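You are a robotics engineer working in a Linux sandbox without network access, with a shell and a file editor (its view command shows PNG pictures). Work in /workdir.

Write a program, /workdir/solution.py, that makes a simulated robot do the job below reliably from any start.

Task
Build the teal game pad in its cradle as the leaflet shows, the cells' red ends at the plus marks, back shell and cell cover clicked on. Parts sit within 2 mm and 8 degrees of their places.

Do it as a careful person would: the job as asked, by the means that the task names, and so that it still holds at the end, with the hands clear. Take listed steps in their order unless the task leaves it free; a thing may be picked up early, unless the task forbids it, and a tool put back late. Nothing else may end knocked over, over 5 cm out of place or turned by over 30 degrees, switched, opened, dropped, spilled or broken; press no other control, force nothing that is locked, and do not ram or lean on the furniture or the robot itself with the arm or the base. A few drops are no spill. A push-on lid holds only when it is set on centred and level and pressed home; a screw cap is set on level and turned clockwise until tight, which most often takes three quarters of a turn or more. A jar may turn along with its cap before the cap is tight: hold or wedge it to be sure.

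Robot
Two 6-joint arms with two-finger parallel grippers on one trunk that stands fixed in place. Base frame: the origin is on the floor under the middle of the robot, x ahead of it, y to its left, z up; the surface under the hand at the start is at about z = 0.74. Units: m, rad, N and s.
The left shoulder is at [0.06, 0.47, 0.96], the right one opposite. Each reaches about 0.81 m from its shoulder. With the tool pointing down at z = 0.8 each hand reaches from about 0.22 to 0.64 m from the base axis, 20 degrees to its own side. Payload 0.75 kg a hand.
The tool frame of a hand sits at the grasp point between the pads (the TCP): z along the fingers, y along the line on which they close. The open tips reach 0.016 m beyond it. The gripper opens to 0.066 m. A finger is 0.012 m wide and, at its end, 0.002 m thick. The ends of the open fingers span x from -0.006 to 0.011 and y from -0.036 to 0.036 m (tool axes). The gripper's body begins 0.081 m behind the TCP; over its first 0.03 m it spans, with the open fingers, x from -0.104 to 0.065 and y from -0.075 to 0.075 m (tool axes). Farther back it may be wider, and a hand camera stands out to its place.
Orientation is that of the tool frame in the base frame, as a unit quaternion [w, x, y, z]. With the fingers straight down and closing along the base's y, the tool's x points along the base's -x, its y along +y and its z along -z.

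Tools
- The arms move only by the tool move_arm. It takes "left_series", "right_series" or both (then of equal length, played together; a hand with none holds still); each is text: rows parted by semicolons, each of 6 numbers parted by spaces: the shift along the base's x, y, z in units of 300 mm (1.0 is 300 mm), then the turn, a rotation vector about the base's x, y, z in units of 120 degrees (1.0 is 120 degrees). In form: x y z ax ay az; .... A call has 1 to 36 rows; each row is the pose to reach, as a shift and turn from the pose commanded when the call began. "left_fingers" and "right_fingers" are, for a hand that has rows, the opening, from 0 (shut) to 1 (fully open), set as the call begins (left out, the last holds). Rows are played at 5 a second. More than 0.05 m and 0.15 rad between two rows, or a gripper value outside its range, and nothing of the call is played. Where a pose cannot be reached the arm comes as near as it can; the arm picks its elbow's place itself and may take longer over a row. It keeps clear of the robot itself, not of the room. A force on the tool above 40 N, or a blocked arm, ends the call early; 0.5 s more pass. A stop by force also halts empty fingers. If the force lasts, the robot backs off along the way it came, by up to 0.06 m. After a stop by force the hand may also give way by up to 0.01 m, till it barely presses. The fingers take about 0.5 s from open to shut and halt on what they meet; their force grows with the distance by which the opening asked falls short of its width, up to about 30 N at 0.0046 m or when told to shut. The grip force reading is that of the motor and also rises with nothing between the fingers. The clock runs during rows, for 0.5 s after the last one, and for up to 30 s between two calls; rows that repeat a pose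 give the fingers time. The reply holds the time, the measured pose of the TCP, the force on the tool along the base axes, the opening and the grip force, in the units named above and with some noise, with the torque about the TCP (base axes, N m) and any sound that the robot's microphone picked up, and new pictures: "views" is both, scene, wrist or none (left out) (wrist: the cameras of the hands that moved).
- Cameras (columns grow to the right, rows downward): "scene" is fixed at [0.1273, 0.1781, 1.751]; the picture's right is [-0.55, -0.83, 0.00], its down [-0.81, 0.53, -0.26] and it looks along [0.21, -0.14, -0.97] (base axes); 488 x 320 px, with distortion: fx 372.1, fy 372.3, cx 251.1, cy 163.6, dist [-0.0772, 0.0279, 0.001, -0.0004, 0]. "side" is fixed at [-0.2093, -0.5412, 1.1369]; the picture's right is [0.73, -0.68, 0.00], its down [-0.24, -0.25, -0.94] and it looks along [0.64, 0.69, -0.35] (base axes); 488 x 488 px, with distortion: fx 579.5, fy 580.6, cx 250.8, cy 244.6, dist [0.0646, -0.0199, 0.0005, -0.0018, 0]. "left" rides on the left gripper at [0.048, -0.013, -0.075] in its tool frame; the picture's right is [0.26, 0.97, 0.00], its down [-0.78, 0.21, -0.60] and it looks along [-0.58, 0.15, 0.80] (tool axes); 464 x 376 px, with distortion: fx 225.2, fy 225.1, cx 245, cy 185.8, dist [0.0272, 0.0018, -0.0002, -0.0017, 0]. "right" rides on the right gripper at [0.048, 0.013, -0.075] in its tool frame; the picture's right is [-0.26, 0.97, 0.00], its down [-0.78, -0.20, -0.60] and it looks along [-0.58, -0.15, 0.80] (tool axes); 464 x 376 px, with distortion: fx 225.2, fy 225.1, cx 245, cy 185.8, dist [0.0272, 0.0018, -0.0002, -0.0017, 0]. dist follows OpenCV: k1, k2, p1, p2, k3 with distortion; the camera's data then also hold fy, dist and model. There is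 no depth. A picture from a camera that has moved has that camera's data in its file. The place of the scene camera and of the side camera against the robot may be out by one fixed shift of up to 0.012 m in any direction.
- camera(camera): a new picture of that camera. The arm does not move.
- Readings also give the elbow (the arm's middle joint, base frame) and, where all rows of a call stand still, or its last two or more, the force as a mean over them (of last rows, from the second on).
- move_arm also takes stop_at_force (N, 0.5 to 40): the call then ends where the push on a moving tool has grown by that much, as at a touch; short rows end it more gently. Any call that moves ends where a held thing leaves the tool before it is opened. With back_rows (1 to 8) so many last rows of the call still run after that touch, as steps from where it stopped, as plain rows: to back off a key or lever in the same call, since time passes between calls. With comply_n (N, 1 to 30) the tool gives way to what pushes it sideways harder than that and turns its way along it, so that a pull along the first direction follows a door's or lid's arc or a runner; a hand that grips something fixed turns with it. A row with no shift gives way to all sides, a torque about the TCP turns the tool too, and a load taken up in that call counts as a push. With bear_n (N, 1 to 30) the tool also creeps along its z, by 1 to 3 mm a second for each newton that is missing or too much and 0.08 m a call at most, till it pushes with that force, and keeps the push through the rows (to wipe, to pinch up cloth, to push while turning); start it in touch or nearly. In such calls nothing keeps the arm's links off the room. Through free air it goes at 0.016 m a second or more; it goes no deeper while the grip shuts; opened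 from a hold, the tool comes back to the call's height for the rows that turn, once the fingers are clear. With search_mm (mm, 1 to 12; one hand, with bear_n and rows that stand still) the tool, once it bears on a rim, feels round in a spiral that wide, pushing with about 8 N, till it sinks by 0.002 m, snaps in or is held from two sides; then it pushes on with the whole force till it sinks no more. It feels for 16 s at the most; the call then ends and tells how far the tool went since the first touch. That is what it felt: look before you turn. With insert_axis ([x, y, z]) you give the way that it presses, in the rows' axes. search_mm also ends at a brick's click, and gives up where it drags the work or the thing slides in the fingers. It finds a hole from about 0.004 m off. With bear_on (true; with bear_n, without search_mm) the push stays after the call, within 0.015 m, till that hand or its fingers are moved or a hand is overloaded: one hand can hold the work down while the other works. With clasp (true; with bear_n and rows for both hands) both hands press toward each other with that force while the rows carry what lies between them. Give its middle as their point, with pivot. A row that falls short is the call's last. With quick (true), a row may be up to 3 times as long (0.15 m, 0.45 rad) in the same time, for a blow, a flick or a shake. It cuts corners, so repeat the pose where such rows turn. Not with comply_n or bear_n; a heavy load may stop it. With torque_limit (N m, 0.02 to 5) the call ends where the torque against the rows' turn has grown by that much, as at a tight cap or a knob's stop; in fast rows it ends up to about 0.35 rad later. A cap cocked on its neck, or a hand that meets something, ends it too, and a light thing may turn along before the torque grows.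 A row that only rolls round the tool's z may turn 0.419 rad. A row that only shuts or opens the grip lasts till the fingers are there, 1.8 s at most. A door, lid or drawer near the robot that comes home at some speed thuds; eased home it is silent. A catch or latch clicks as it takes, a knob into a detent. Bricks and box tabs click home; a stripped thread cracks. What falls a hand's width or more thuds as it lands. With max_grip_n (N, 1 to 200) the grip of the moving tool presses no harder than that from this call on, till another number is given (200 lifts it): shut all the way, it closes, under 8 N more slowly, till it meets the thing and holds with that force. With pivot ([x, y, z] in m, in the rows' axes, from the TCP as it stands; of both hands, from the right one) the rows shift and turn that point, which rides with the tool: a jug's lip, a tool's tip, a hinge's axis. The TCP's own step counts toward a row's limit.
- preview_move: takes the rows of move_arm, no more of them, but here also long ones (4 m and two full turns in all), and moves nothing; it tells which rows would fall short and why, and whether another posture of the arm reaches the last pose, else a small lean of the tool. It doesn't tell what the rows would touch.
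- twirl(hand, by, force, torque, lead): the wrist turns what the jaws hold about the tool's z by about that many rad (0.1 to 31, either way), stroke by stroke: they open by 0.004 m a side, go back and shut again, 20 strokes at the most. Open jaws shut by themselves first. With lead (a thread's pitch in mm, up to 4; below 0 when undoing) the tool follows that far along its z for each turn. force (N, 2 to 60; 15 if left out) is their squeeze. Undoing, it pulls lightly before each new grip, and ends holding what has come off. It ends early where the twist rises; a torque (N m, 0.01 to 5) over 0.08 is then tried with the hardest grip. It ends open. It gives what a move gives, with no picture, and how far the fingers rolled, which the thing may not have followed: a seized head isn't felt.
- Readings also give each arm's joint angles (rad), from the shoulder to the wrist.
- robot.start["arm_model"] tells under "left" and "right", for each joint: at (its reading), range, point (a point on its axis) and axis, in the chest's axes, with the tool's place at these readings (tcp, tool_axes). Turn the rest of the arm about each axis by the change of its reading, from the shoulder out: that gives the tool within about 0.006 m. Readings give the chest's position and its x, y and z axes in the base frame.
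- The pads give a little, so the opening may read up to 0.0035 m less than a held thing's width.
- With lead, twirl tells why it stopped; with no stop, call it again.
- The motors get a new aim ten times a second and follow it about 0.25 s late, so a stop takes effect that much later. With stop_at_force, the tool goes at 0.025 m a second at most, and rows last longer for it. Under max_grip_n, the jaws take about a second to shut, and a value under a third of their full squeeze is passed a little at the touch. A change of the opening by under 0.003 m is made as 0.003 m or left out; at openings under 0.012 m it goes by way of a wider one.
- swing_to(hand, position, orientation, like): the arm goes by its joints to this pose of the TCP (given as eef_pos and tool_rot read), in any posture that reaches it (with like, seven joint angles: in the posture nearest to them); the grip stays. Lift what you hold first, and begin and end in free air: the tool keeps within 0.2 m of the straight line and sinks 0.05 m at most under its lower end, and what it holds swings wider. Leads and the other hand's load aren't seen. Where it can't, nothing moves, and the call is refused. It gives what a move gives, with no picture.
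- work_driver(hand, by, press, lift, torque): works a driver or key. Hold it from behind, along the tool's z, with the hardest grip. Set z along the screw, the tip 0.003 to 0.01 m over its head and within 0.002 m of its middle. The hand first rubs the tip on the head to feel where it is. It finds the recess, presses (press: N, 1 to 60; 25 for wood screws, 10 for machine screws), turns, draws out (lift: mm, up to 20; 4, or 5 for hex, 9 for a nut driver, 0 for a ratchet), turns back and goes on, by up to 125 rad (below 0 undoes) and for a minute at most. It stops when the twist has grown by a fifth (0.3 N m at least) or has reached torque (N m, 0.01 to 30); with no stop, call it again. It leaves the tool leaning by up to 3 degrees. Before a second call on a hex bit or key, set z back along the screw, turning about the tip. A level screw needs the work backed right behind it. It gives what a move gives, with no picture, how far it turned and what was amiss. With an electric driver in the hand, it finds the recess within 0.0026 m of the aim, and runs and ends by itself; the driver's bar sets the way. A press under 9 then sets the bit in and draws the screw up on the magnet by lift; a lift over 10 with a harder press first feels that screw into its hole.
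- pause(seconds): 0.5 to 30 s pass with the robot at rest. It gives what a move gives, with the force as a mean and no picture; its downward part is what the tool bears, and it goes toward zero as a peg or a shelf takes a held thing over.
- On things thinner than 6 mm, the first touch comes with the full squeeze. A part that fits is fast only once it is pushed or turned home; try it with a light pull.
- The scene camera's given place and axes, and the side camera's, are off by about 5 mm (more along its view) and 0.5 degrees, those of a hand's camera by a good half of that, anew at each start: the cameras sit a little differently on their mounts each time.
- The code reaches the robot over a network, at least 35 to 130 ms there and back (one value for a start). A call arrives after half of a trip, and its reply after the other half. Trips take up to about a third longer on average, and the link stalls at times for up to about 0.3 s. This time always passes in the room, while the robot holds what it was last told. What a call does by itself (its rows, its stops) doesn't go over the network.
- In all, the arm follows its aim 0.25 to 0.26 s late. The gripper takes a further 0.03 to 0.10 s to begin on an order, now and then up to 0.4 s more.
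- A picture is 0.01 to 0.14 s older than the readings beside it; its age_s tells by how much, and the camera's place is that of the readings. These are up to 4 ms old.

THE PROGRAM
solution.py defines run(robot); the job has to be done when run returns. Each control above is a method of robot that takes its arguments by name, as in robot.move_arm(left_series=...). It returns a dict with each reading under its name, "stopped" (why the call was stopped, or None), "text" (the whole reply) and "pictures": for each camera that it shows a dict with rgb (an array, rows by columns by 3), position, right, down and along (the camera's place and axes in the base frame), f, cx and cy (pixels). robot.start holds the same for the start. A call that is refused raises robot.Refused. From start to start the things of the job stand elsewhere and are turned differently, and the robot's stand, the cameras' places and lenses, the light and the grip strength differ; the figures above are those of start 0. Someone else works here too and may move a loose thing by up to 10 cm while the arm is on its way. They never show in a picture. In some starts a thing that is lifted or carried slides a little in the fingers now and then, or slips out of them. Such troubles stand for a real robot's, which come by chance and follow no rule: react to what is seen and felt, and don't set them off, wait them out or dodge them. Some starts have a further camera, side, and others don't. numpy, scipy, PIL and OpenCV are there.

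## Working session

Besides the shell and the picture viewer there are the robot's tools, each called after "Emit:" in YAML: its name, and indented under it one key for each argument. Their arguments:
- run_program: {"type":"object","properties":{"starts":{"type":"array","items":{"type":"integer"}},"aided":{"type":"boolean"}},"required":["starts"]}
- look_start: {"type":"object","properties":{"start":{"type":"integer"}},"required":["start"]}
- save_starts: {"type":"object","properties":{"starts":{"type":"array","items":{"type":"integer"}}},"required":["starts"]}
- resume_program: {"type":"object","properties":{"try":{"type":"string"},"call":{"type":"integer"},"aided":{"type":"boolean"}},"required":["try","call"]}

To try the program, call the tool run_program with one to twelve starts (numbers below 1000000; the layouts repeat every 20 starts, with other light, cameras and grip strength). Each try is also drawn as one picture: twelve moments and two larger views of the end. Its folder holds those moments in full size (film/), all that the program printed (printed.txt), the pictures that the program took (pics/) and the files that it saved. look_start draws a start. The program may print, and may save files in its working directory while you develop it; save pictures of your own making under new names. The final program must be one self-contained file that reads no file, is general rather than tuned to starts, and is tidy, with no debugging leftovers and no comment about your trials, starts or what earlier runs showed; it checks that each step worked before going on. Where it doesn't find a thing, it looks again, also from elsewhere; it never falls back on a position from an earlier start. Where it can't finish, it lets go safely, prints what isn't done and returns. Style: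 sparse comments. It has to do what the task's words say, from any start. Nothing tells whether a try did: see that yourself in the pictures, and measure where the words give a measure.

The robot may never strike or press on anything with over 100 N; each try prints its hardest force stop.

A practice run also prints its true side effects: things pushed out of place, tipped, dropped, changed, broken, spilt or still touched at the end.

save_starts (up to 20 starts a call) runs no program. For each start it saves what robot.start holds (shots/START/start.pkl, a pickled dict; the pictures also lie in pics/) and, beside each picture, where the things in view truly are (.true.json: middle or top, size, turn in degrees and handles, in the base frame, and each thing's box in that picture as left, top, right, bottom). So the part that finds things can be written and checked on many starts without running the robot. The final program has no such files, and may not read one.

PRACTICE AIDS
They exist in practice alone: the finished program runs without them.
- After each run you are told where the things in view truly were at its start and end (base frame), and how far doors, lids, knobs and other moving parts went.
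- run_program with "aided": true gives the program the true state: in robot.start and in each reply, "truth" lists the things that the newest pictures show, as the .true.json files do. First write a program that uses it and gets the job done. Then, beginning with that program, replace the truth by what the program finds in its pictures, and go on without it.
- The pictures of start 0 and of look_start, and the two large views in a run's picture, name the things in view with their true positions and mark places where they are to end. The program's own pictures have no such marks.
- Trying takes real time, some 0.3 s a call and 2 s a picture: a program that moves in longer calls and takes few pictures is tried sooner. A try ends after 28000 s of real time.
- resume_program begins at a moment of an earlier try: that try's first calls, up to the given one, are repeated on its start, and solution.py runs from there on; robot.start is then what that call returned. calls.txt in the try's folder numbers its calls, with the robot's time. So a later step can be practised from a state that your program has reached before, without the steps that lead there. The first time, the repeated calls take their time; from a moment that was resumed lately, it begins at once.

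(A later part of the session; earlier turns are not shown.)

```bash
cd /workdir && cat src/i_job.py
```

```text
# ---------------------------------------------------------------- the job

SHELL_FLOOR = TABLE + 14.6
OVERVIEW = ((270, 330, -15), (420, 330, -10), (540, 330, 5), (520, 130, 10), (420, 90, -10), (270, 90, -15))
SHELL_VIEWS = ((50, 10, 0, 210), (165, 10, 15, 180), (100, 0, -20, 160), (-20, -15, -15, 160), (-85, 0, 20, 170), (-160, 20, 0, 160))
SURVEY = ((150, 270), (0, 270), (-150, 270), (-150, 130), (-150, 0), (150, 130), (150, 0),
          (170, -140), (170, -280), (110, -390), (0, -270), (-20, -400), (-150, -400), (-150, -270), (-150, -140), (0, -140))


def slanted(azimuth, slant):
    return spin(Z * np.radians(azimuth)) @ spin(-Y * np.radians(slant)) @ -Z


def landmark(find):
    kind, T = find.thing.kind, settled(find.thing)
    return T, looseness(kind, T, 30, 0.5, 0.2, 10), [seen for seen in find.sightings if seen.support > 0.45]


def repose(views):
    for view in views:
        view.pose = view.arm.tool_at(view.q) @ view.arm.mount


class Job:
    def __init__(self, robot):
        self.robot = robot
        self.arms = [Arm(robot, side) for side in ('left', 'right')]
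        self.busy = self.front = self.mat = self.bare = self.width = None
        self.things, self.last_seen = [], {}

    # ------------------------------------------------------------ looking

    def use(self, arm):
        if self.busy not in (None, arm):
            self.busy.travel(self.busy.home)
        self.busy = arm

    def view_from(self, arm, T):
        self.use(arm)
        arm.travel(T, look=True, opening=FULL_GAP)
        return arm.picture

    def view_of(self, target, distance=160, ray=slanted(0, 12)):
        options = [(*viewpoint(arm, target, distance, ray), arm) for arm in self.arms]
        _, T, arm = min(options, key=lambda option: option[0] + 0.7 * (option[2] is not self.busy))
        return self.view_from(arm, T)

    def survey(self):
        """Calibrates the arms and cameras on the front shell and on the parts that it finds."""
        for arm in self.arms:
            arm.swing(arm.joints_for(arm.home))
        views = []
        for arm in self.arms[::-1]:
            own = [self.view_from(arm, aimed((x, -arm.sign * y, 925), 0, lean)) for x, y, lean in OVERVIEW]
            arm.mount = measure_mount(own, arm.nominal_mount)
            for view in own:
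                mask_fingers(view, arm.mount, view.gap)
            views += own
        repose(views)
        self.set_mat(views)
        shell = self.find_shell(views)
        for x, y in SURVEY:
            views.append(self.view_of(np.r_[self.mat + (x, y), TABLE], 190))
        balance(views, self.mat)
        self.things = [self.front, Thing(CRADLE, self.front.pose, local=np.eye(4))]
        marks = find_parts(views, self.mat, self.things, [[SQUARE, CELL, CROSS, MOTOR, KEYS['pink'], KEYS['purple']]])
        self.move_shell(calibrate(self.arms, [shell] + [landmark(find) for find in marks if find.score > 0.45])[0])
        trace('calib2', self.front.pose[:3, 3], heading(self.front.pose), [a.errors * 1000 for a in self.arms])  # dev
        repose(views)
        self.set_mat(views)
        groups = [[BACK], [BOARD, SQUARE, COVER], [NARROW, CELL, CROSS], [SHOULDER, MOTOR, MENU, *KEYS.values()]]
        for find in find_parts(views, self.mat, self.things, groups):
            find.thing.sure = find.score > 0.46
            self.things.append(find.thing)
        dump(what='survey', mat=self.mat, front=self.front.pose, things=[(t.kind.name, t.pose) for t in self.things], arms=[(a.mount, a.errors) for a in self.arms])  # dev

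    def set_mat(self, views):
        balance(views, self.arms[0].mat)
        self.mat, self.bare = find_mat(views)
        for arm in self.arms:
            arm.mat = self.mat

    def find_shell(self, views):
        """Looks at the front shell from all round with both hands and returns it as a landmark."""
        area = np.linalg.norm(BENCH - self.mat, axis=2) < 65
        spots = likely_spots(views, FRONT, [lifted(np.eye(4), SHELL_FLOOR - TABLE)], area, 1)
        if not spots:
            raise Setback('the front shell is not on the mat')
        T = expected = turned(Z, -90, spots[0][0][:3, 3])
        trace('mat', self.mat, 'shell', T[:3, 3])  # dev
        prior, seen = doubt(30, 0.5, 0.1, 5), []
        for arm in self.arms:
            outward = np.degrees(np.arctan2(*(T[:3, 3] - arm.shoulder)[1::-1]))
            for roll, lean, side, distance in SHELL_VIEWS * 2:
                count = sum(s.picture.arm is arm for s in seen)
                if count == len(SHELL_VIEWS):
                    break
                ray = spin(Z * np.radians(outward)) @ spin(X * np.radians(side)) @ slanted(0, lean + 15)
                view = self.view_from(arm, viewpoint(arm, T[:3, 3], distance, ray, outward + roll)[1])
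                views.append(view)
                guesses = [lifted(T, rise) @ turned(Z, yaw) for yaw in ((-9, -6, -3, 0, 3, 6, 9) if count < 3 else (0,))
                           for rise in ((-10, 0, 10) if count < 1 else (0,))]
                start = max((sweep(view, FRONT.shape, U, 40 if count < 2 else 12) for U in guesses), key=lambda item: item[0])[1]
                sighting = fit(view, FRONT.shape, start, doubt(30, 30, 10, 10), (6, 4, 3, 2, 1.5, 1, 0.8, 0.8))
                trace('shell', arm.side, sighting.support, sighting.count)  # dev
                if sighting.support > 0.45 and sighting.count > 150:
                    seen.append(sighting)
                    T, = calibrate(self.arms, [(expected, prior, seen)])
            if count < 3:
                raise Setback('the front shell cannot be made out')
        repose(views)
        self.front = Thing(FRONT, T, local=np.eye(4))
        trace('calib', T[:3, 3], heading(T), [a.errors * 1000 for a in self.arms])  # dev
        return expected, prior, seen

    def move_shell(self, T):
        for thing in self.things:
            if thing.local is not None:
                thing.pose = T @ thing.local

    def sight(self, picture, thing, prior, radius=0.0, mean=None):
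        others = screens(self.things, thing)
        start = sweep(picture, thing.kind.shape, thing.pose, radius, others)[1] if radius else thing.pose
        seen = fit(picture, thing.kind.shape, start, prior, (3, 2, 1.5, 1, 0.8, 0.8), others, thing.pose if mean is None else mean)
        if thing.kind is CROSS and seen.support > 0.35 and angle(picture.pose[:3, 3] - thing.middle, seen.pose[:3, 2]) < 33:
            turn = post_turn(picture, seen.pose @ pose(17.5 * Z))
            seen.pose = seen.pose @ turned(Z, turn if abs(turn) > 3 else turn / 2)
        shown(seen, thing)  # dev
        return seen

    def watch_base(self, arm, kind, radius=0.0):
        base = next(thing for thing in self.things if thing.kind is kind and thing.local is not None)
        seen = self.sight(arm.picture, base, doubt(3, 2, 0.3, 1) if radius else doubt(0.7, 0.5, 0.2, 0.3), radius, levelled(base.pose))
        trace('   base', seen.support, seen.count, difference(seen.pose, base.pose) * [1, 1, 1, 57, 57, 57])  # dev
        if seen.support > 0.35 and seen.count > 50:
            self.move_shell(seen.pose @ inverse(base.local))

    def watch_load(self, arm, loose=0.5):
        """Checks that the hand still has its load, and finds how it sits between the fingers."""
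        thing, axes = arm.load, both(arm.tool[:3, :3])
        if not arm.holds(self.width):
            raise Setback(f'the {thing.kind.name} left the fingers')
        thing.pose = arm.tool @ arm.hold
        for slack, radius in ((loose, 0), (4, 5)):
            prior = axes @ np.diag(np.r_[slack, 0.5, slack, np.radians([0.6, 2 * slack, 0.6])] ** -2.0) @ axes.T
            seen = self.sight(arm.picture, thing, prior + looseness(thing.kind, thing.pose, 99, 99, 99, 99), radius)
            trace('   held', seen.support, seen.count, axes.T @ difference(seen.pose, thing.pose) * [1, 1, 1, 57, 57, 57])  # dev
            if seen.support > 0.4:
                thing.pose, arm.hold = seen.pose, inverse(arm.tool) @ seen.pose
                break

    def forget(self, thing):
        self.things.remove(thing)
        self.last_seen[thing.kind] = thing.middle

    def seek(self, kind):
        """Looks for a part close to where it was last, then round about, then over the whole bench."""
        near, turn = np.r_[self.last_seen.get(kind, self.mat)[:2], TABLE], CHANCE.uniform(0, 360)
        rounds = [(60, [(near, 150, slanted(turn + azimuth, 22)) for azimuth in (0, 120, 240)]),
                  (170, [(near + spin(Z * np.radians(turn + 60 * k)) @ X * 85, 170, slanted(turn, 12)) for k in range(6)]),
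                  (999, [(np.r_[self.mat + at + CHANCE.uniform(-30, 30, 2), TABLE], 180, slanted(turn, 12)) for at in SURVEY])]
        rivals, views = (MENU, KEYS['white']) if kind in (MENU, KEYS['white']) else (kind,), []
        for radius, looks in rounds[0 if kind in self.last_seen else 2:]:
            views += [self.view_of(np.maximum(target, (TRUNK + 30, -999, 0)), *look) for target, *look in looks]
            balance(views, self.mat)
            area = search_area(self.mat, [thing for thing in self.things if thing.local is None])
            area *= np.linalg.norm(BENCH - near[:2], axis=2) < radius
            finds = [find for rival in rivals for anyhow in (False, True) for find in search(views, rival, self.things, area, anyhow)]
            finds = [find for find in assign(finds, self.things, needed) if find.thing.kind is kind]
            trace('seek', kind.name, radius, *[f'{f.score:.2f}@{f.thing.middle.round()} up{f.thing.pose[2, 2]:.2f}' for f in finds[:3]])  # dev
            if finds and finds[0].score > {60: 0.42, 170: 0.45, 999: 0.3}[radius]:
                finds[0].thing.sure = radius < 999 or finds[0].score > 0.5
                self.things.append(finds[0].thing)
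                return
        self.last_seen.pop(kind, None)
        raise Setback(f'no {kind.name} is to be seen')

    def free_spots(self, thing):
        """Spots of bare mat with room for the thing and the fingers, each nearest to a handy place."""
        taken = cv2.blur(self.bare, (5, 5)) < 0.35
        taken |= (abs(BENCH - self.mat) > MAT / 2).any(2)
        for other in self.things:
            if other is not thing:
                taken[bench_cells(carry(other.pose, other.kind.shape.skin[0]))] = True
        room = PITCH * cv2.distanceTransform((~taken).astype(np.uint8), cv2.DIST_L2, 5)
        spots = BENCH[room >= min(thing.kind.shape.radius + 18, 0.9 * room.max())]
        return [spots[np.linalg.norm(spots - handy, axis=1).argmin()] for handy in ((310, 0), (350, 150), (350, -150), (450, 260), (450, -260))]

    # ------------------------------------------------------------ handling

    def pick(self, plan):
        arm, thing, kind = plan.arm, plan.thing, plan.thing.kind
        self.use(arm)
        known = thing.pose = plan.pick @ inverse(plan.grasp)
        prior = looseness(kind, known, 8, *((2, 3) if kind is BOARD else (0.5, 0.5)), 8)
        top = carry(known, kind.shape.corners)[:, 2].max() - carry(plan.pick, TIP)[2]

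        def look(radius):
            seen = self.sight(arm.picture, thing, prior, radius, known)
            trace('   see', seen.support, seen.count, difference(seen.pose, thing.pose) * [1, 1, 1, 57, 57, 57])  # dev
            if seen.support > 0.4 and seen.count > 25:
                thing.pose = seen.pose
            elif radius > 2:
                self.forget(thing)
                raise Setback(f'the {kind.name} is not where it was')
            return both(arm.tool[:3, :3]).T @ difference(thing.pose @ plan.grasp, arm.tool)

        arm.travel(lifted(plan.pick, top + 28), look=True, opening=plan.width + PICK_STROKE + 3, max_grip_n=kind.squeeze)
        look(10)
        if (np.linalg.norm(difference(thing.pose, known).reshape(2, 3), axis=1) > (7, 0.17)).any():
            return False
        for attempt in range(4):
            if attempt:
                arm.go(lifted(arm.tool, top + 14), 3, look=True)
                look(2)
            for height in (top + 8, top + 2.5, 0):
                arm.go(lifted(thing.pose @ plan.grasp, height), 4 if height > top + 5 else 1.5, free=height > 0, look=True,
                       opening=plan.width + PICK_STROKE)
                miss = look(2 * (height > top + 5))
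            if (abs(miss[:3]) < np.array([1.3, 1.6, 0.9]) * (1 + attempt / 4)).all():
                break
            trace('   miss', miss)  # dev
        arm.stay(6, opening=0)
        trace('   gap', arm.gap, plan.width, arm.reply[arm.side + '_grasp_force'], 'miss', miss * [1, 1, 1, 57, 57, 57])  # dev
        if not arm.holds(plan.width) or abs(miss[2]) > 3:
            self.forget(thing)
            self.let_go(arm, max(arm.gap, plan.width) + 6)
            raise Setback(f'the grip on the {kind.name} failed')
        arm.load, arm.hold, self.width = thing, nudged(inverse(plan.grasp), miss * (1, 0, 1, 0, 1, 0)), plan.width
        arm.go(lifted(arm.tool, 20), 6, look=True)
        self.watch_load(arm, 1)
        return True

    def let_go(self, arm, opening):
        arm.stay(4, opening=opening)
        arm.load = None
        arm.go(lifted(arm.tool, 30), 5, free=False, look=True)

    def put_down(self, arm, goal):
        thing = arm.load
        arm.travel(lifted(goal @ inverse(arm.hold), 12), look=True)
        self.watch_load(arm)
        arm.go(lifted(goal @ inverse(arm.hold), -0.7), 2.5, free=False)
        thing.pose = shifted(goal, (arm.tool @ arm.hold - goal)[:3, 3] * (1, 1, 0))
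        self.let_go(arm, self.width + 8)

    def set_aside(self, arm):
        goals = np.array([turned(Z, yaw, (*spot, TABLE)) @ arm.load.kind.rests[0] @ S for spot in self.free_spots(arm.load)
                          for yaw in range(0, 360, 15) for S in arm.load.kind.symmetries[:1 + 23 * (arm.load.kind is CELL)]])
        tools = goals @ inverse(arm.hold)
        self.put_down(arm, goals[(strain(arm, tools) + strain(arm, lifted(tools, 65)) + 10 * tools[:, 2, 2]).argmin()])

    def insert(self, arm, step, seat):
        """Steers the load into its seat by eye; where it lands on a rim, it is wiggled under a light push."""
        thing = arm.load
        outward = unit((carry(self.front.pose, seat[:3, 3]) - arm.shoulder) * (1, 1, 0))
        across = np.cross(Z, outward)
        twist = 0 if thing.kind.turns == ROUND else min(0.05, 0.7 / thing.kind.shape.radius)

        def tool(height, shift=0, turn=0.0):
            return nudged(self.front.pose @ seat, np.r_[Z * height + shift, Z * turn]) @ inverse(arm.hold)

        def look(radius=0.0, why=''):
            self.watch_load(arm)
            self.watch_base(arm, step.base, radius)
            error = difference(thing.pose, self.front.pose @ seat)
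            trace('  ERR' if not why else ' ' + why, thing.kind.name, np.r_[error[:3] @ np.c_[outward, across, Z], error[3:] * 57], arm.force @ np.c_[outward, across, Z])  # dev
            return error[:3]

        def wiggle(height, radial):
            phase = np.arange(1, 34) / 33
            sways = np.outer(radial * phase, outward) + np.outer((3 + 2.5 * phase) * np.sin(10 * np.pi * phase), across)
            arm.follow([arm.joints_for(tool(height - 1.5 * at, sway, twist * np.sin(14 * np.pi * at))) for at, sway in zip(phase, sways)],
                       free=False, look=True)

        if thing.kind is BACK:
            arm.travel(tool(30, -50 * X), look=True)
            look(5)
        arm.travel(tool(step.stroke + 22), look=True)
        look(0 if thing.kind is BACK else 5)
        for attempt in range(6):
            if attempt:
                arm.go(tool(step.stroke + 13), 3, look=True)
                look()
            shift = -0.3 * outward
            for height in (9, 5, 1.5):
                arm.go(tool(step.stroke + height, shift), 4 if height > 5 else 1.5, look=True)
                look()
            arm.go(tool(step.stroke - 2.5, shift), 1, rest=2, free=False, look=True)
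            error = look(0, 'LAND')
            if error[2] > step.stroke - 1.4 and not step.snaps:
                wiggle(step.stroke - 2.5, -1.5 if error @ outward > 0.4 else 1.5)
                error = look(0, 'WIGGLE')
            arm.go(tool(-1 if error[2] < step.stroke - 1 else step.stroke - 4), 1, rest=2, free=False, look=True)
            error = look(0, 'HOME')
            if step.snaps or error[2] < min(2.5, step.stroke - 1):
                return
        raise Setback(f'the {thing.kind.name} does not go in')

    def press(self, thing, whim):
        """Presses straight down on the middle of a part with the fingertips."""
        kind = thing.kind
        top = np.r_[thing.middle[:2], carry(thing.pose, kind.shape.corners)[:, 2].max() + 2.5]
        yaws, opening = {BACK: ((90, 270), FULL_GAP), CELL: ((0, 180), 4), COVER: (range(0, 360, 15), 28)}[kind]
        tools = np.array([aimed(top, heading(self.front.pose) + yaw, lean) @ turned(X, side) @ pose(-TIP)
                          for yaw in yaws for lean in range(-40, 41, 4) for side in ((-20, -10, 0, 10, 20) if kind is CELL else (0,))])
        costs = np.array([strain(arm, tools) + strain(arm, lifted(tools, 40)) + 30 * tools[:, 2, 2] + (arm is not self.busy) for arm in self.arms])
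        which, k = np.unravel_index((costs + whim * CHANCE.random(costs.shape)).argmin(), costs.shape)
        arm, local = self.arms[which], inverse(self.front.pose) @ tools[k]
        dip = top[2] - carry(tools[k], on_fingers(finger_section(TIP[2]), opening))[..., 2].min()
        self.use(arm)
        arm.travel(lifted(tools[k], dip + 25), look=True, opening=opening)
        self.watch_base(arm, BOARD if kind is CELL else BACK, 4)
        for height in (10, 4, -1.5):
            arm.go(lifted(self.front.pose @ local, height + dip * (kind is not CELL)), 1.5 + height / 4 * (height > 0), free=height > 0)
        trace(' PRESS', kind.name, arm.side, angle(tools[k][:3, 2], -Z), dip)  # dev
        with contextlib.suppress(Setback):
            arm.push(35)
        arm.travel(lifted(tools[k], dip + 30), look=True)

    def seated(self, thing):
        """Whether the part lies in its seat; in doubt it is looked at from two more sides."""
        kind = thing.kind
        for look in range(3):
            if look:
                self.view_of(thing.middle, 130, slanted(100 * (-1) ** look, 20))
            self.watch_base(self.busy, thing.step.base, 4)
            seen = self.sight(self.busy.picture, thing, looseness(kind, thing.pose, 0.7, 2, 3, 3))
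            error = abs(difference(seen.pose, thing.pose))
            trace(' CHECK', kind.name, seen.support, seen.count, both(self.front.pose[:3, :3]).T @ difference(seen.pose, thing.pose) * [1, 1, 1, 57, 57, 57])  # dev
            if seen.support > 0.4 and (error < (1.6, 1.6, 1.7 + 2.5 * thing.step.snaps, 0.09, 0.09, 0.11)).all():
                return True
        return False

    def snapped(self, thing, before):
        for attempt in range(4):
            if sum(arm.snaps for arm in self.arms) > before:
                return True
            if attempt < 3:
                self.press(thing, 3 * attempt)
        return False

    def place(self, plan, step):
        arm, thing, snaps = plan.arm, plan.thing, sum(arm.snaps for arm in self.arms)
        seat = inverse(self.front.pose) @ plan.put @ inverse(plan.grasp)
        self.insert(arm, step, seat)
        self.let_go(arm, plan.width + RELEASE_STROKE + 0.5)
        thing.step, thing.local = step, seat
        self.move_shell(self.front.pose)
        if not self.seated(thing) or step.snaps and not self.snapped(thing, snaps):
            self.forget(thing)
            raise Setback(f'the {thing.kind.name} does not sit right')

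    def advance(self, step, tries):
        """Takes a part one leg nearer to its seat."""
        loose = [thing for thing in self.things if thing.kind is step.kind and thing.local is None]
        if not loose:
            return self.seek(step.kind)
        goal = self.front.pose @ step.seat
        plan = min((plan_transfer(self.arms, self.things, thing, goal, lambda: self.free_spots(thing), 3 + tries, 0.5 * tries)
                    for thing in loose), key=lambda plan: plan.cost + 3 * (not plan.thing.sure))
        trace('STEP', step.kind.name, plan.arm.side, plan.cost, 'seat' if plan.seats else 'relay', 'lean', angle(plan.pick[:3, 2], -Z), angle(plan.put[:3, 2], -Z), plan.thing.middle, 'width', plan.width, plan.thing.sure)  # dev
        if not plan.thing.sure:
            self.forget(plan.thing)
        elif not np.isfinite(plan.cost):
            self.forget(plan.thing)
            raise Setback(f'the {step.kind.name} cannot be reached')
        elif not self.pick(plan):
            return
        elif plan.seats:
            self.place(plan, step)
        else:
            self.put_down(plan.arm, plan.put @ inverse(plan.grasp))

    def recover(self):
        """Leaves the working hand empty, with its load put down or noted as lost."""
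        arm = self.busy
        arm.stay(2)
        if arm.holds(self.width):
            self.set_aside(arm)
        else:
            arm.load.pose = arm.tool @ arm.hold
            self.forget(arm.load)
            self.let_go(arm, self.width + 4)

    def open_steps(self):
        return [step for step in STEPS if not any(thing.step is step for thing in self.things)]

    def build(self):
        tries, setbacks = dict.fromkeys(STEPS, 0), dict.fromkeys(STEPS, 0)
        while self.open_steps() and tries[step := self.open_steps()[0]] < 12:
            checkpoint(self)  # dev
            try:
                if self.busy.load:
                    self.recover()
                self.advance(step, setbacks[step])
            except (Setback, self.robot.Refused) as setback:
                print(f'{step.kind.name}: {setback}')
                trace('SETBACK', setback)  # dev
                setbacks[step] += 1
                if setbacks[step] > 3: break  # dev
            tries[step] += 1

    def finish(self):
        """Lets go and takes the hands clear."""
        for arm in sorted(self.arms, key=lambda arm: arm is not self.busy):
            for _ in range(3):
                with contextlib.suppress(Setback, self.robot.Refused):
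                    if arm.load:
                        self.recover()
                    arm.travel(arm.home)
                    break


def run(robot):
    robot = Recorder(robot)  # dev
    job = Job(robot)
    if restore(job): job.survey = lambda: 0  # dev
    skip_steps()  # dev
    for _ in range(3):
        try:
            job.survey()
        except (Setback, robot.Refused) as setback:
            print(f'survey: {setback}')
        else:
            job.build()
            break
    job.finish()
    left = [step.kind.name for step in job.open_steps()]
    print('Not done: ' + ', '.join(left) if left else 'The game pad is built.')
    print('real', round(time.time() - _T0), 'cpu', round(time.process_time()), 'sim', job.busy.reply['clock'])  # dev
```

```bash
cd /workdir && cat src/e_parts.py src/g_planning.py
```

```text
# ---------------------------------------------------------------- parts

ROUND = 24
KEY_HOLES = {'pink': (-57.5, 0), 'orange': (-43, 14.5), 'purple': (-28.5, 0), 'white': (-43, -14.5)}
OUTLINE, HOLLOW = rect(176, 60, corner=16.5), rect(170.8, 54.8, corner=13.9)


@dataclass
class Grip:
    """Two faces to pinch: the point between them, the line across, and how far the tips should pass the point."""
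    centre: tuple
    across: np.ndarray
    width: float
    reach: float
    cost: float = 0.0


@dataclass(eq=False)
class Kind:
    """A kind of part; it looks the same after a 1/turns turn about its z."""
    name: str
    shape: Shape
    turns: int = 1
    grips: tuple = ()
    squeeze: float = 20.0
    down: tuple = (0, 0, -1)
    level: float = TABLE

    @cached_property
    def symmetries(self):
        return np.array([turned(Z, 360 * k / self.turns) for k in range(self.turns)])

    @cached_property
    def rests(self):
        """The poses in which it lies steady on a level plane through the origin, the usual one first."""
        centre = self.shape.centroid
        faces = ConvexHull(self.shape.corners - centre).equations
        feet = -faces[:, :3] * faces[:, 3:]
        faces = sorted(faces[(feet @ faces[:, :3].T + faces[:, 3]).max(1) < 0.02], key=lambda face: -face[:3] @ self.down)
        found = []
        for *down, depth in faces:
            if depth > 1.32 * faces[0][3] and all(angle(S[:3, :3] @ down, -R[2, :3]) > 9 for R in found for S in self.symmetries):
                R = Rotation.align_vectors(-Z, down)[0].as_matrix()
                found.append(pose(-depth * Z - R @ centre, R))
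        return found

    @cached_property
    def grasps(self):
        """Tool poses in the part's frame, with their widths and costs."""
        found = []
        for grip, sign in itertools.product(self.grips, (1, -1)):
            across = sign * grip.across
            fingers = on_fingers(FINGER_SKIN, grip.width + 2.4).reshape(-1, 3)
            for R, back in itertools.product(about(across, np.radians(np.arange(0, 360, 6))), (0, 0.3, 0.6, 0.9)):
                R = np.c_[np.cross(across, R @ -Z), across, R @ -Z]
                G = pose(grip.centre - R @ (TIP - Z * grip.reach * (1 - back)), R)
                tight = [self.shape.inside(carry(G, fingers + Z * room)).any() for room in (0.8, 1.6, 2.4)]
                if not tight[0]:
                    found.append((G, grip.width, grip.cost + 1.5 * back + 2 * back ** 2 + 1.3 * sum(tight)))
        return [np.array(column) for column in zip(*found)]


def front_shell():
    holes = [disc(12.4, *at) for at in KEY_HOLES.values()] + [plus(28.6, 10.3, 43)]
    holes += [rect(11.7, 7.7, x, -10) for x in (-12, 12)]
    wall = np.vstack([[(-57.1, 30)], np.roll(OUTLINE, -7, 0), [(57.1, 30), (57.1, 27.4)],
                      np.roll(HOLLOW, -7, 0)[::-1], [(-57.1, 27.4)]])
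    prisms = [Prism(OUTLINE, -2.4, 0, 'teal', holes), Prism(OUTLINE, 0, 1.8, 'teal', [HOLLOW]),
              Prism(wall, 1.8, 10.5, 'teal'), Prism(rect(69.8, 2.6, 0, 28.7), 1.8, 10.5, 'teal'),
              Prism(rect(6, 6, -43), 0, 11.3, 'teal'), Prism(rect(6, 6, 0, -10), 0, 11.3, 'teal')]
    for side in (-1, 1):
        prisms += [Prism(disc(19, 74.5 * side), 0, 6.6, 'teal', [disc(14.4, 74.5 * side)]),
                   Prism(disc(7.6, 16 * side, 19.5), 0, 12.9, 'teal'), Prism(disc(3.6, 16 * side, 19.5), 12.9, 18.9, 'teal')]
    return Kind('front shell', Shape(*prisms, spacing=1.5))


def round_key(colour):
    shape = Shape(Prism(disc(11.1), 0, 6, colour), Prism(disc(15.1), 6, 7.1, colour), Prism(disc(10.9), 7.1, 14.5, colour))
    return Kind(colour + ' key', shape, ROUND, (Grip((0, 0, 12), Y, 10.9, 3), Grip((0, 0, 2.4), Y, 11.1, 2.4, 1)))


def contact_pad(name, outline, dots, turns, grips):
    prisms = [Prism(disc(4.9, *at), 2.9, 3.9, 'black') for at in dots]
    return Kind(name, Shape(Prism(outline, 0, 3.9, 'pad', [rect(6.6, 6.6)]), *prisms), turns, grips, 10, level=TABLE + 14)


def circuit_board():
    prisms = [Prism(rect(126, 48, corner=3.5), 0, 1.6, 'green', [disc(4.8, x, 19.5) for x in (-16, 16)]),
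              Prism(rect(56.2, 37.6, 0, -3.25), 1.6, 3.7, 'holder'),
              Prism(rect(14.4, 14.4, -46.1), 1.6, 2.6, 'black'), Prism(rect(15.6, 17.8, 52.1), 1.6, 4.2, 'steel')]
    for side in (-1, 1):
        prisms += [Prism(rect(2.4, 37.6, 26.9 * side, -3.25), 1.6, 12.85, 'holder'),
                   Prism(plus(9.5, 2.6, 35.1, 8.8 * side - 3.25), 0.6, 1.6, 'holder')]
        prisms += [Prism(rect(5.9, 2.4, 18 * side, 17.6 * k - 3.25), 3.7, 10.5, 'holder') for k in (-1, 0, 1)]
    grips = [Grip((0, y, 9), X, 56.2, 4, cost) for y, cost in ((-3.25, 0), (-11, 0.7), (4.5, 0.7))]
    grips += [Grip((x, -3.25, 8.5), Y, 37.6, 4, 3) for x in (-22.5, 22.5)]
    return Kind('board', Shape(*prisms, spacing=1.5), 1, grips)


FRONT = front_shell()
CRADLE = Kind('cradle', Shape(Prism(rect(200, 84), -14.5, -10, 'wood'), *[
    Prism(rect(24, 70, x), -10, 2, 'wood') for x in (-80, 80)], spacing=4))
KEYS = {colour: round_key(colour) for colour in KEY_HOLES}
MENU = Kind('menu key', Shape(Prism(rect(10.8, 6.7), 0, 5.2, 'grey'), Prism(rect(14.1, 10.05), 5.2, 6.4, 'grey'),
                              Prism(rect(11.3, 7.35), 6.4, 13.5, 'grey')), 2,
            (Grip((0, 0, 11.2), Y, 7.35, 3), Grip((0, 0, 11.2), X, 11.3, 3), Grip((0, 0, 2), Y, 6.7, 2, 1), Grip((0, 0, 2), X, 10.8, 2, 1)))
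CROSS = Kind('cross key', Shape(Prism(plus(27.2, 9), 0, 7.4, 'black'), Prism(disc(34.1), 7.4, 8.6, 'black'),
                                Prism(disc(25.6), 8.6, 16, 'black'), Prism(rect(5.95, 5.95), 16, 18.8, 'black')), 4,
             [Grip((0, 0, 13.6), spin(Z * a) @ Y, 25.6, 3) for a in np.arange(6) * np.pi / 12] + [Grip((0, 0, 3), Y, 27.2, 3, 1)])
MOTOR = Kind('motor', Shape(Prism(disc(13.6), 0, 17, 'steel'), Prism(disc(3), 17, 18.3, 'steel', drawn='none'),
                            Prism(disc(12.5), 18.3, 23.9, 'brass')), ROUND, (Grip((0, 0, 15), Y, 13.6, 4), Grip((0, 0, 8), Y, 13.6, 4, 1)))
SHOULDER = Kind('shoulder key', Shape(Prism(rect(31.7, 6.9, 0, 3.1), 0, 14.2, 'black'), Prism(rect(21.4, 3.7, 0, -2.2), 1.8, 8.2, 'black'),
                                      Prism(rect(26.6, 1.7, 0, -4.9), 0, 8.2, 'black')), 1,
                (Grip((0, 4, 11), X, 31.7, 4), Grip((0, 3.1, 12), Y, 6.9, 2.6, 1.5)))
SQUARE = contact_pad('square pad', rect(42, 42, corner=10.4), [(14.5, 0), (0, 14.5), (-14.5, 0), (0, -14.5)], 4,
                     (Grip((0, 0, 2.2), Y, 42, 2.4),))
NARROW = contact_pad('narrow pad', rect(38, 15.1, corner=4.4), [(12, 0), (-12, 0)], 2,
                     (Grip((0, 0, 2.2), Y, 15.1, 3), Grip((0, 0, 2.2), X, 38, 3, 1)))
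BOARD = circuit_board()
CELL = Kind('cell', Shape(Prism(disc(14.15), -24.3, 15, 'yellow'), Prism(disc(14.15), 15, 24.3, 'red'),
                          Prism(disc(5), 24.3, 25.3, 'steel', drawn='none')), ROUND,
            [Grip((0, 0, z), Y, 14.15, 3, abs(z) / 8) for z in (0, -5, 5)], down=(1, 0, 0))
BACK = Kind('back shell', Shape(Prism(OUTLINE, 0, 21.6, 'teal', [HOLLOW]),
                                Prism(OUTLINE, 21.6, 24, 'teal', [rect(57.6, 43.6)], 'top'), spacing=1.5), 2,
            [Grip((x, 0, 19), Y, 60, 6, abs(x) / 20) for x in (0, -20, 20)] + [Grip((58.4, y, 22), X, 59.2, 5, 3) for y in (0, -8, 8)],
            level=TABLE + 1.5)
COVER = Kind('cover', Shape(Prism(rect(56.6, 42.6), 0, 2.2, 'black', drawn='none'),
                            Prism(rect(63, 49, corner=4.6), 2.2, 9.3, 'black'), spacing=1.5), 2,
             [Grip((x, 0, 7), Y, 49, 3, abs(x) / 8) for x in (0, -10, 10)])


@dataclass(eq=False)
class Step:
    """A part's seat in the front shell's frame, and how far it slides in."""
    kind: Kind
    seat: np.ndarray
    stroke: float
    base: Kind = FRONT
    snaps: bool = False


STEPS = [*(Step(KEYS[colour], pose((*at, -6)), 6) for colour, at in KEY_HOLES.items()),
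         *(Step(MENU, pose((x, -10, -5.2)), 5.2) for x in (-12, 12)), Step(CROSS, pose((43, 0, -7.4)), 7.4),
         *(Step(MOTOR, pose((x, 0, 0)), 6.6) for x in (-74.5, 74.5)),
         *(Step(SHOULDER, pose((x, 30.9, 0)), 10.5) for x in (-46, 46)),
         Step(SQUARE, pose((-43, 0, 8.5)), 4.5), Step(SQUARE, pose((43, 0, 8.5)), 3), Step(NARROW, pose((0, -10, 8.5)), 4.5),
         Step(BOARD, pose((0, 0, 12.9)), 6),
         *(Step(CELL, turned(Y, 90, (-0.5, y, 23.7)), 8, BOARD, True) for y in (5.55, -12.05)),
         Step(BACK, pose((0, 0, 10.5)), 3, FRONT, True), Step(COVER, pose((0, 0, 32.3)), 2.2, BACK, True)]


@dataclass(eq=False)
class Thing:
    kind: Kind
    pose: np.ndarray
    step: Step = None
    local: np.ndarray = None
    sure: bool = True

    @property
    def middle(self):
        return carry(self.pose, self.kind.shape.middle)


# ---------------------------------------------------------------- planning

MAT = np.array([390.0, 640.0])
TRUNK = 176.0
CHANCE = np.random.default_rng(0)
PICK_STROKE, RELEASE_STROKE = 11.0, 3.5
HAND_CORNERS = np.vstack([BODY[ConvexHull(BODY).vertices], on_fingers(finger_section(TIP[2]), FULL_GAP)[:, 1::2].reshape(-1, 3)])
VIEW_TURNS = np.array([aimed((0, 0, 0), yaw, lean) @ turned(X, side) for yaw, lean, side in itertools.product(
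    range(0, 360, 20), range(-30, 61, 6), range(-24, 25, 12))])


class Relief:
    """The heights of the known things round a spot, a cell to the millimetre."""
    HALF = 230
    MARGINS = ((0, 0.2, 12), (1, 0.5, 2.5), (2, 0.8, 1.2), (3, 1.1, 0.6), (5, 1.4, 0.3))

    def __init__(self, things, spot):
        self.origin = spot[:2] - self.HALF
        self.heights = np.full((2 * self.HALF,) * 2, TABLE, np.float32)
        for thing in things:
            points = carry(thing.pose, thing.kind.shape.skin[0])
            np.maximum.at(self.heights, self.cells(points), points[:, 2].astype(np.float32))
        self.widened = {}

    def cells(self, points):
        at = np.clip(points[..., :2] - self.origin, 0, 2 * self.HALF - 1).astype(int)
        return at[..., 0], at[..., 1]

    def above(self, points, radius):
        """How far the points lie above the highest thing within the radius."""
        if radius not in self.widened:
            form = cv2.MORPH_ELLIPSE if radius < 8 else cv2.MORPH_RECT
            self.widened[radius] = cv2.dilate(self.heights, cv2.getStructuringElement(form, (2 * radius + 1,) * 2))
        return points[..., 2] - self.widened[radius][self.cells(points)]

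    def crowding(self, tools, widths, stroke):
        """A cost for each tool pose that grows as the hand comes near things."""
        cost = np.zeros(len(tools))
        for width in np.unique(widths):
            same = widths == width
            hand = np.vstack([on_fingers(FINGER_SKIN, min(gap, FULL_GAP)).reshape(-1, 3) for gap in (width, width + stroke)])
            points = carry_all(tools[same], hand)
            for radius, margin, price in self.MARGINS:
                cost[same] += price * np.clip(margin - self.above(points, radius).min(1), 0, 3 if radius == 0 else 1)
        room = self.above(carry_all(tools, BODY), 16).min(1)
        return cost + np.where(room < 6, np.inf, 6 * np.exp(-np.maximum(room, 0) / 10))


def strain(arm, tools):
    """A cost for each tool pose that grows toward the limits of the arm, the trunk and the leaflets behind the mat."""
    q = arm.joints_for(tools)
    spare = np.minimum(q - LOWEST, HIGHEST - q)
    cost = (np.array([2, 2, 4, 2, 3, 4]) * np.exp(-np.maximum(spare, 0) / (0.1, 0.04, 0.12, 0.2, 0.12, 0.12))).sum(-1)
    x, y, z = np.moveaxis(carry_all(tools, HAND_CORNERS), -1, 0)
    behind = x - (arm.mat[0] + MAT[0] / 2) - 0.5 * (z - TABLE) + 30 * (abs(y - arm.mat[1]) > MAT[1] / 2 + 90)
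    cost += np.clip(behind.max(1) / 15 + 1, 0, 2.5) ** 2
    barred = (x < TRUNK) | (np.hypot(x - arm.shoulder[0], y - arm.shoulder[1]) < 165)
    barred |= (abs(y - arm.mat[1]) > MAT[1] / 2 + 40) & (z < TABLE + 45) & (HAND_CORNERS[:, 2] < 0)
    return np.where((spare < (0.05, 0.01, 0.03, 0.1, 0.05, 0.1)).any(-1) | barred.any(1), np.inf, cost)


def grasp_costs(arm, kind, poses, relief, stroke):
    """The cost of each grasp of the part in each of the poses, and the tool's poses for them."""
    grasps, widths, _ = kind.grasps
    tools = poses[:, None] @ grasps
    cost = np.full(tools.shape[:2], np.inf)
    lean = np.degrees(np.arccos(np.clip(-tools[..., 2, 2], -1, 1)))
    k = np.nonzero((lean < 56) & (abs(tools[..., 2, 1]) < 0.6))
    if len(k[0]):
        sight = np.degrees(np.arccos(-tools[k][:, 2, :3] @ unit(TIP - arm.mount[:3, 3])))
        tilt = np.degrees(np.arcsin(tools[k][:, 2, 1]))
        cost[k] = (lean[k] / 28) ** 2 + (np.maximum(sight - 22, 0) / 26) ** 2 + (tilt / 15) ** 2
        cost[k] += np.maximum(strain(arm, tools[k]), strain(arm, lifted(tools[k], 65)))
    k = np.nonzero(cost < 25)
    if len(k[0]):
        cost[k] += relief.crowding(tools[k], widths[k[1]], stroke)
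    return np.where(cost < 25, cost, np.inf), tools


def cheapest(cost, tools):
    best = cost.argmin(0), np.arange(cost.shape[1])
    return cost[best], tools[best]


@dataclass
class Transfer:
    """One grasp that takes a thing from where it lies to its seat or to a spot on the mat."""
    cost: float
    arm: Arm
    thing: Thing
    number: int
    pick: np.ndarray
    put: np.ndarray
    seats: bool

    def __post_init__(self):
        self.grasp, self.width, _ = (column[self.number] for column in self.thing.kind.grasps)


def plan_transfer(arms, things, thing, goal, spots, detour, whim=0.0):
    """The best first leg toward the goal: straight there, or to a free spot from which the thing is taken anew."""
    kind, others = thing.kind, [other for other in things if other is not thing]
    here, own = Relief(others, thing.middle), kind.grasps[2] + whim * CHANCE.random(len(kind.grasps[2]))
    picks = [cheapest(*grasp_costs(arm, kind, thing.pose @ kind.symmetries, here, PICK_STROKE)) for arm in arms]
    options, puts = [], []
    if goal is not None:
        there = Relief(others, goal[:3, 3])
        puts = [cheapest(*grasp_costs(arm, kind, goal @ kind.symmetries, there, RELEASE_STROKE)) for arm in arms]
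    for arm, (first, pick), (second, put) in zip(arms, picks, puts):
        total = own + first + 1.5 * second
        k = total.argmin()
        options.append(Transfer(total[k], arm, thing, k, pick[k], put[k], True))
    floor = min([(own + 1.5 * second).min() for second, _ in puts], default=0) + min((own + first).min() for first, _ in picks)
    if options and min(option.cost for option in options) <= floor + detour:
        return min(options, key=lambda option: option.cost)
    for spot in spots():
        poses = np.array([turned(Z, yaw, (*spot, TABLE)) @ kind.rests[0] for yaw in range(0, 360, 15)])
        there = Relief(others, poses[0, :3, 3])
        stops = [grasp_costs(arm, kind, poses, there, PICK_STROKE) for arm in arms]
        onward = np.min([(own + cost + 1.5 * second).min(1) for (cost, _), (second, _) in zip(stops, puts)] or [np.zeros(24)], 0)
        for arm, (first, pick), (cost, tools) in zip(arms, picks, stops):
            total = detour + 0.5 * own + first + 0.6 * cost + onward[:, None]
            j, k = np.unravel_index(total.argmin(), total.shape)
            options.append(Transfer(total[j, k], arm, thing, k, pick[k], tools[j, k], False))
    return min(options, key=lambda option: option.cost)


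def viewpoint(arm, target, distance, ray, yaw=None):
    """A pose from which the hand's camera sees the target, about along the ray: (cost, pose)."""
    tools = VIEW_TURNS.copy()
    rays = tools[:, :3, :3] @ unit([-0.4, -0.1 * arm.sign, 0.92])
    tools[:, :3, 3] = target - distance * rays - tools[:, :3, :3] @ arm.mount[:3, 3]
    low = np.maximum(SAFE_HEIGHT - carry_all(tools, HAND_CORNERS)[..., 2].min(1), 0)
    tools[:, :3, 3] -= rays * (low / np.maximum(-rays[:, 2], 0.3))[:, None]
    cost = strain(arm, tools) + (angle(rays, ray) / 16) ** 2 + low / 60
    if yaw is None:
        cost += 0.3 * abs(arm.joints_for(tools) - arm.q).max(1)
    else:
        cost += (angle(tools[:, :3, 1], aimed(target, yaw)[:3, 1]) / 25) ** 2
    return cost.min(), tools[cost.argmin()]
```

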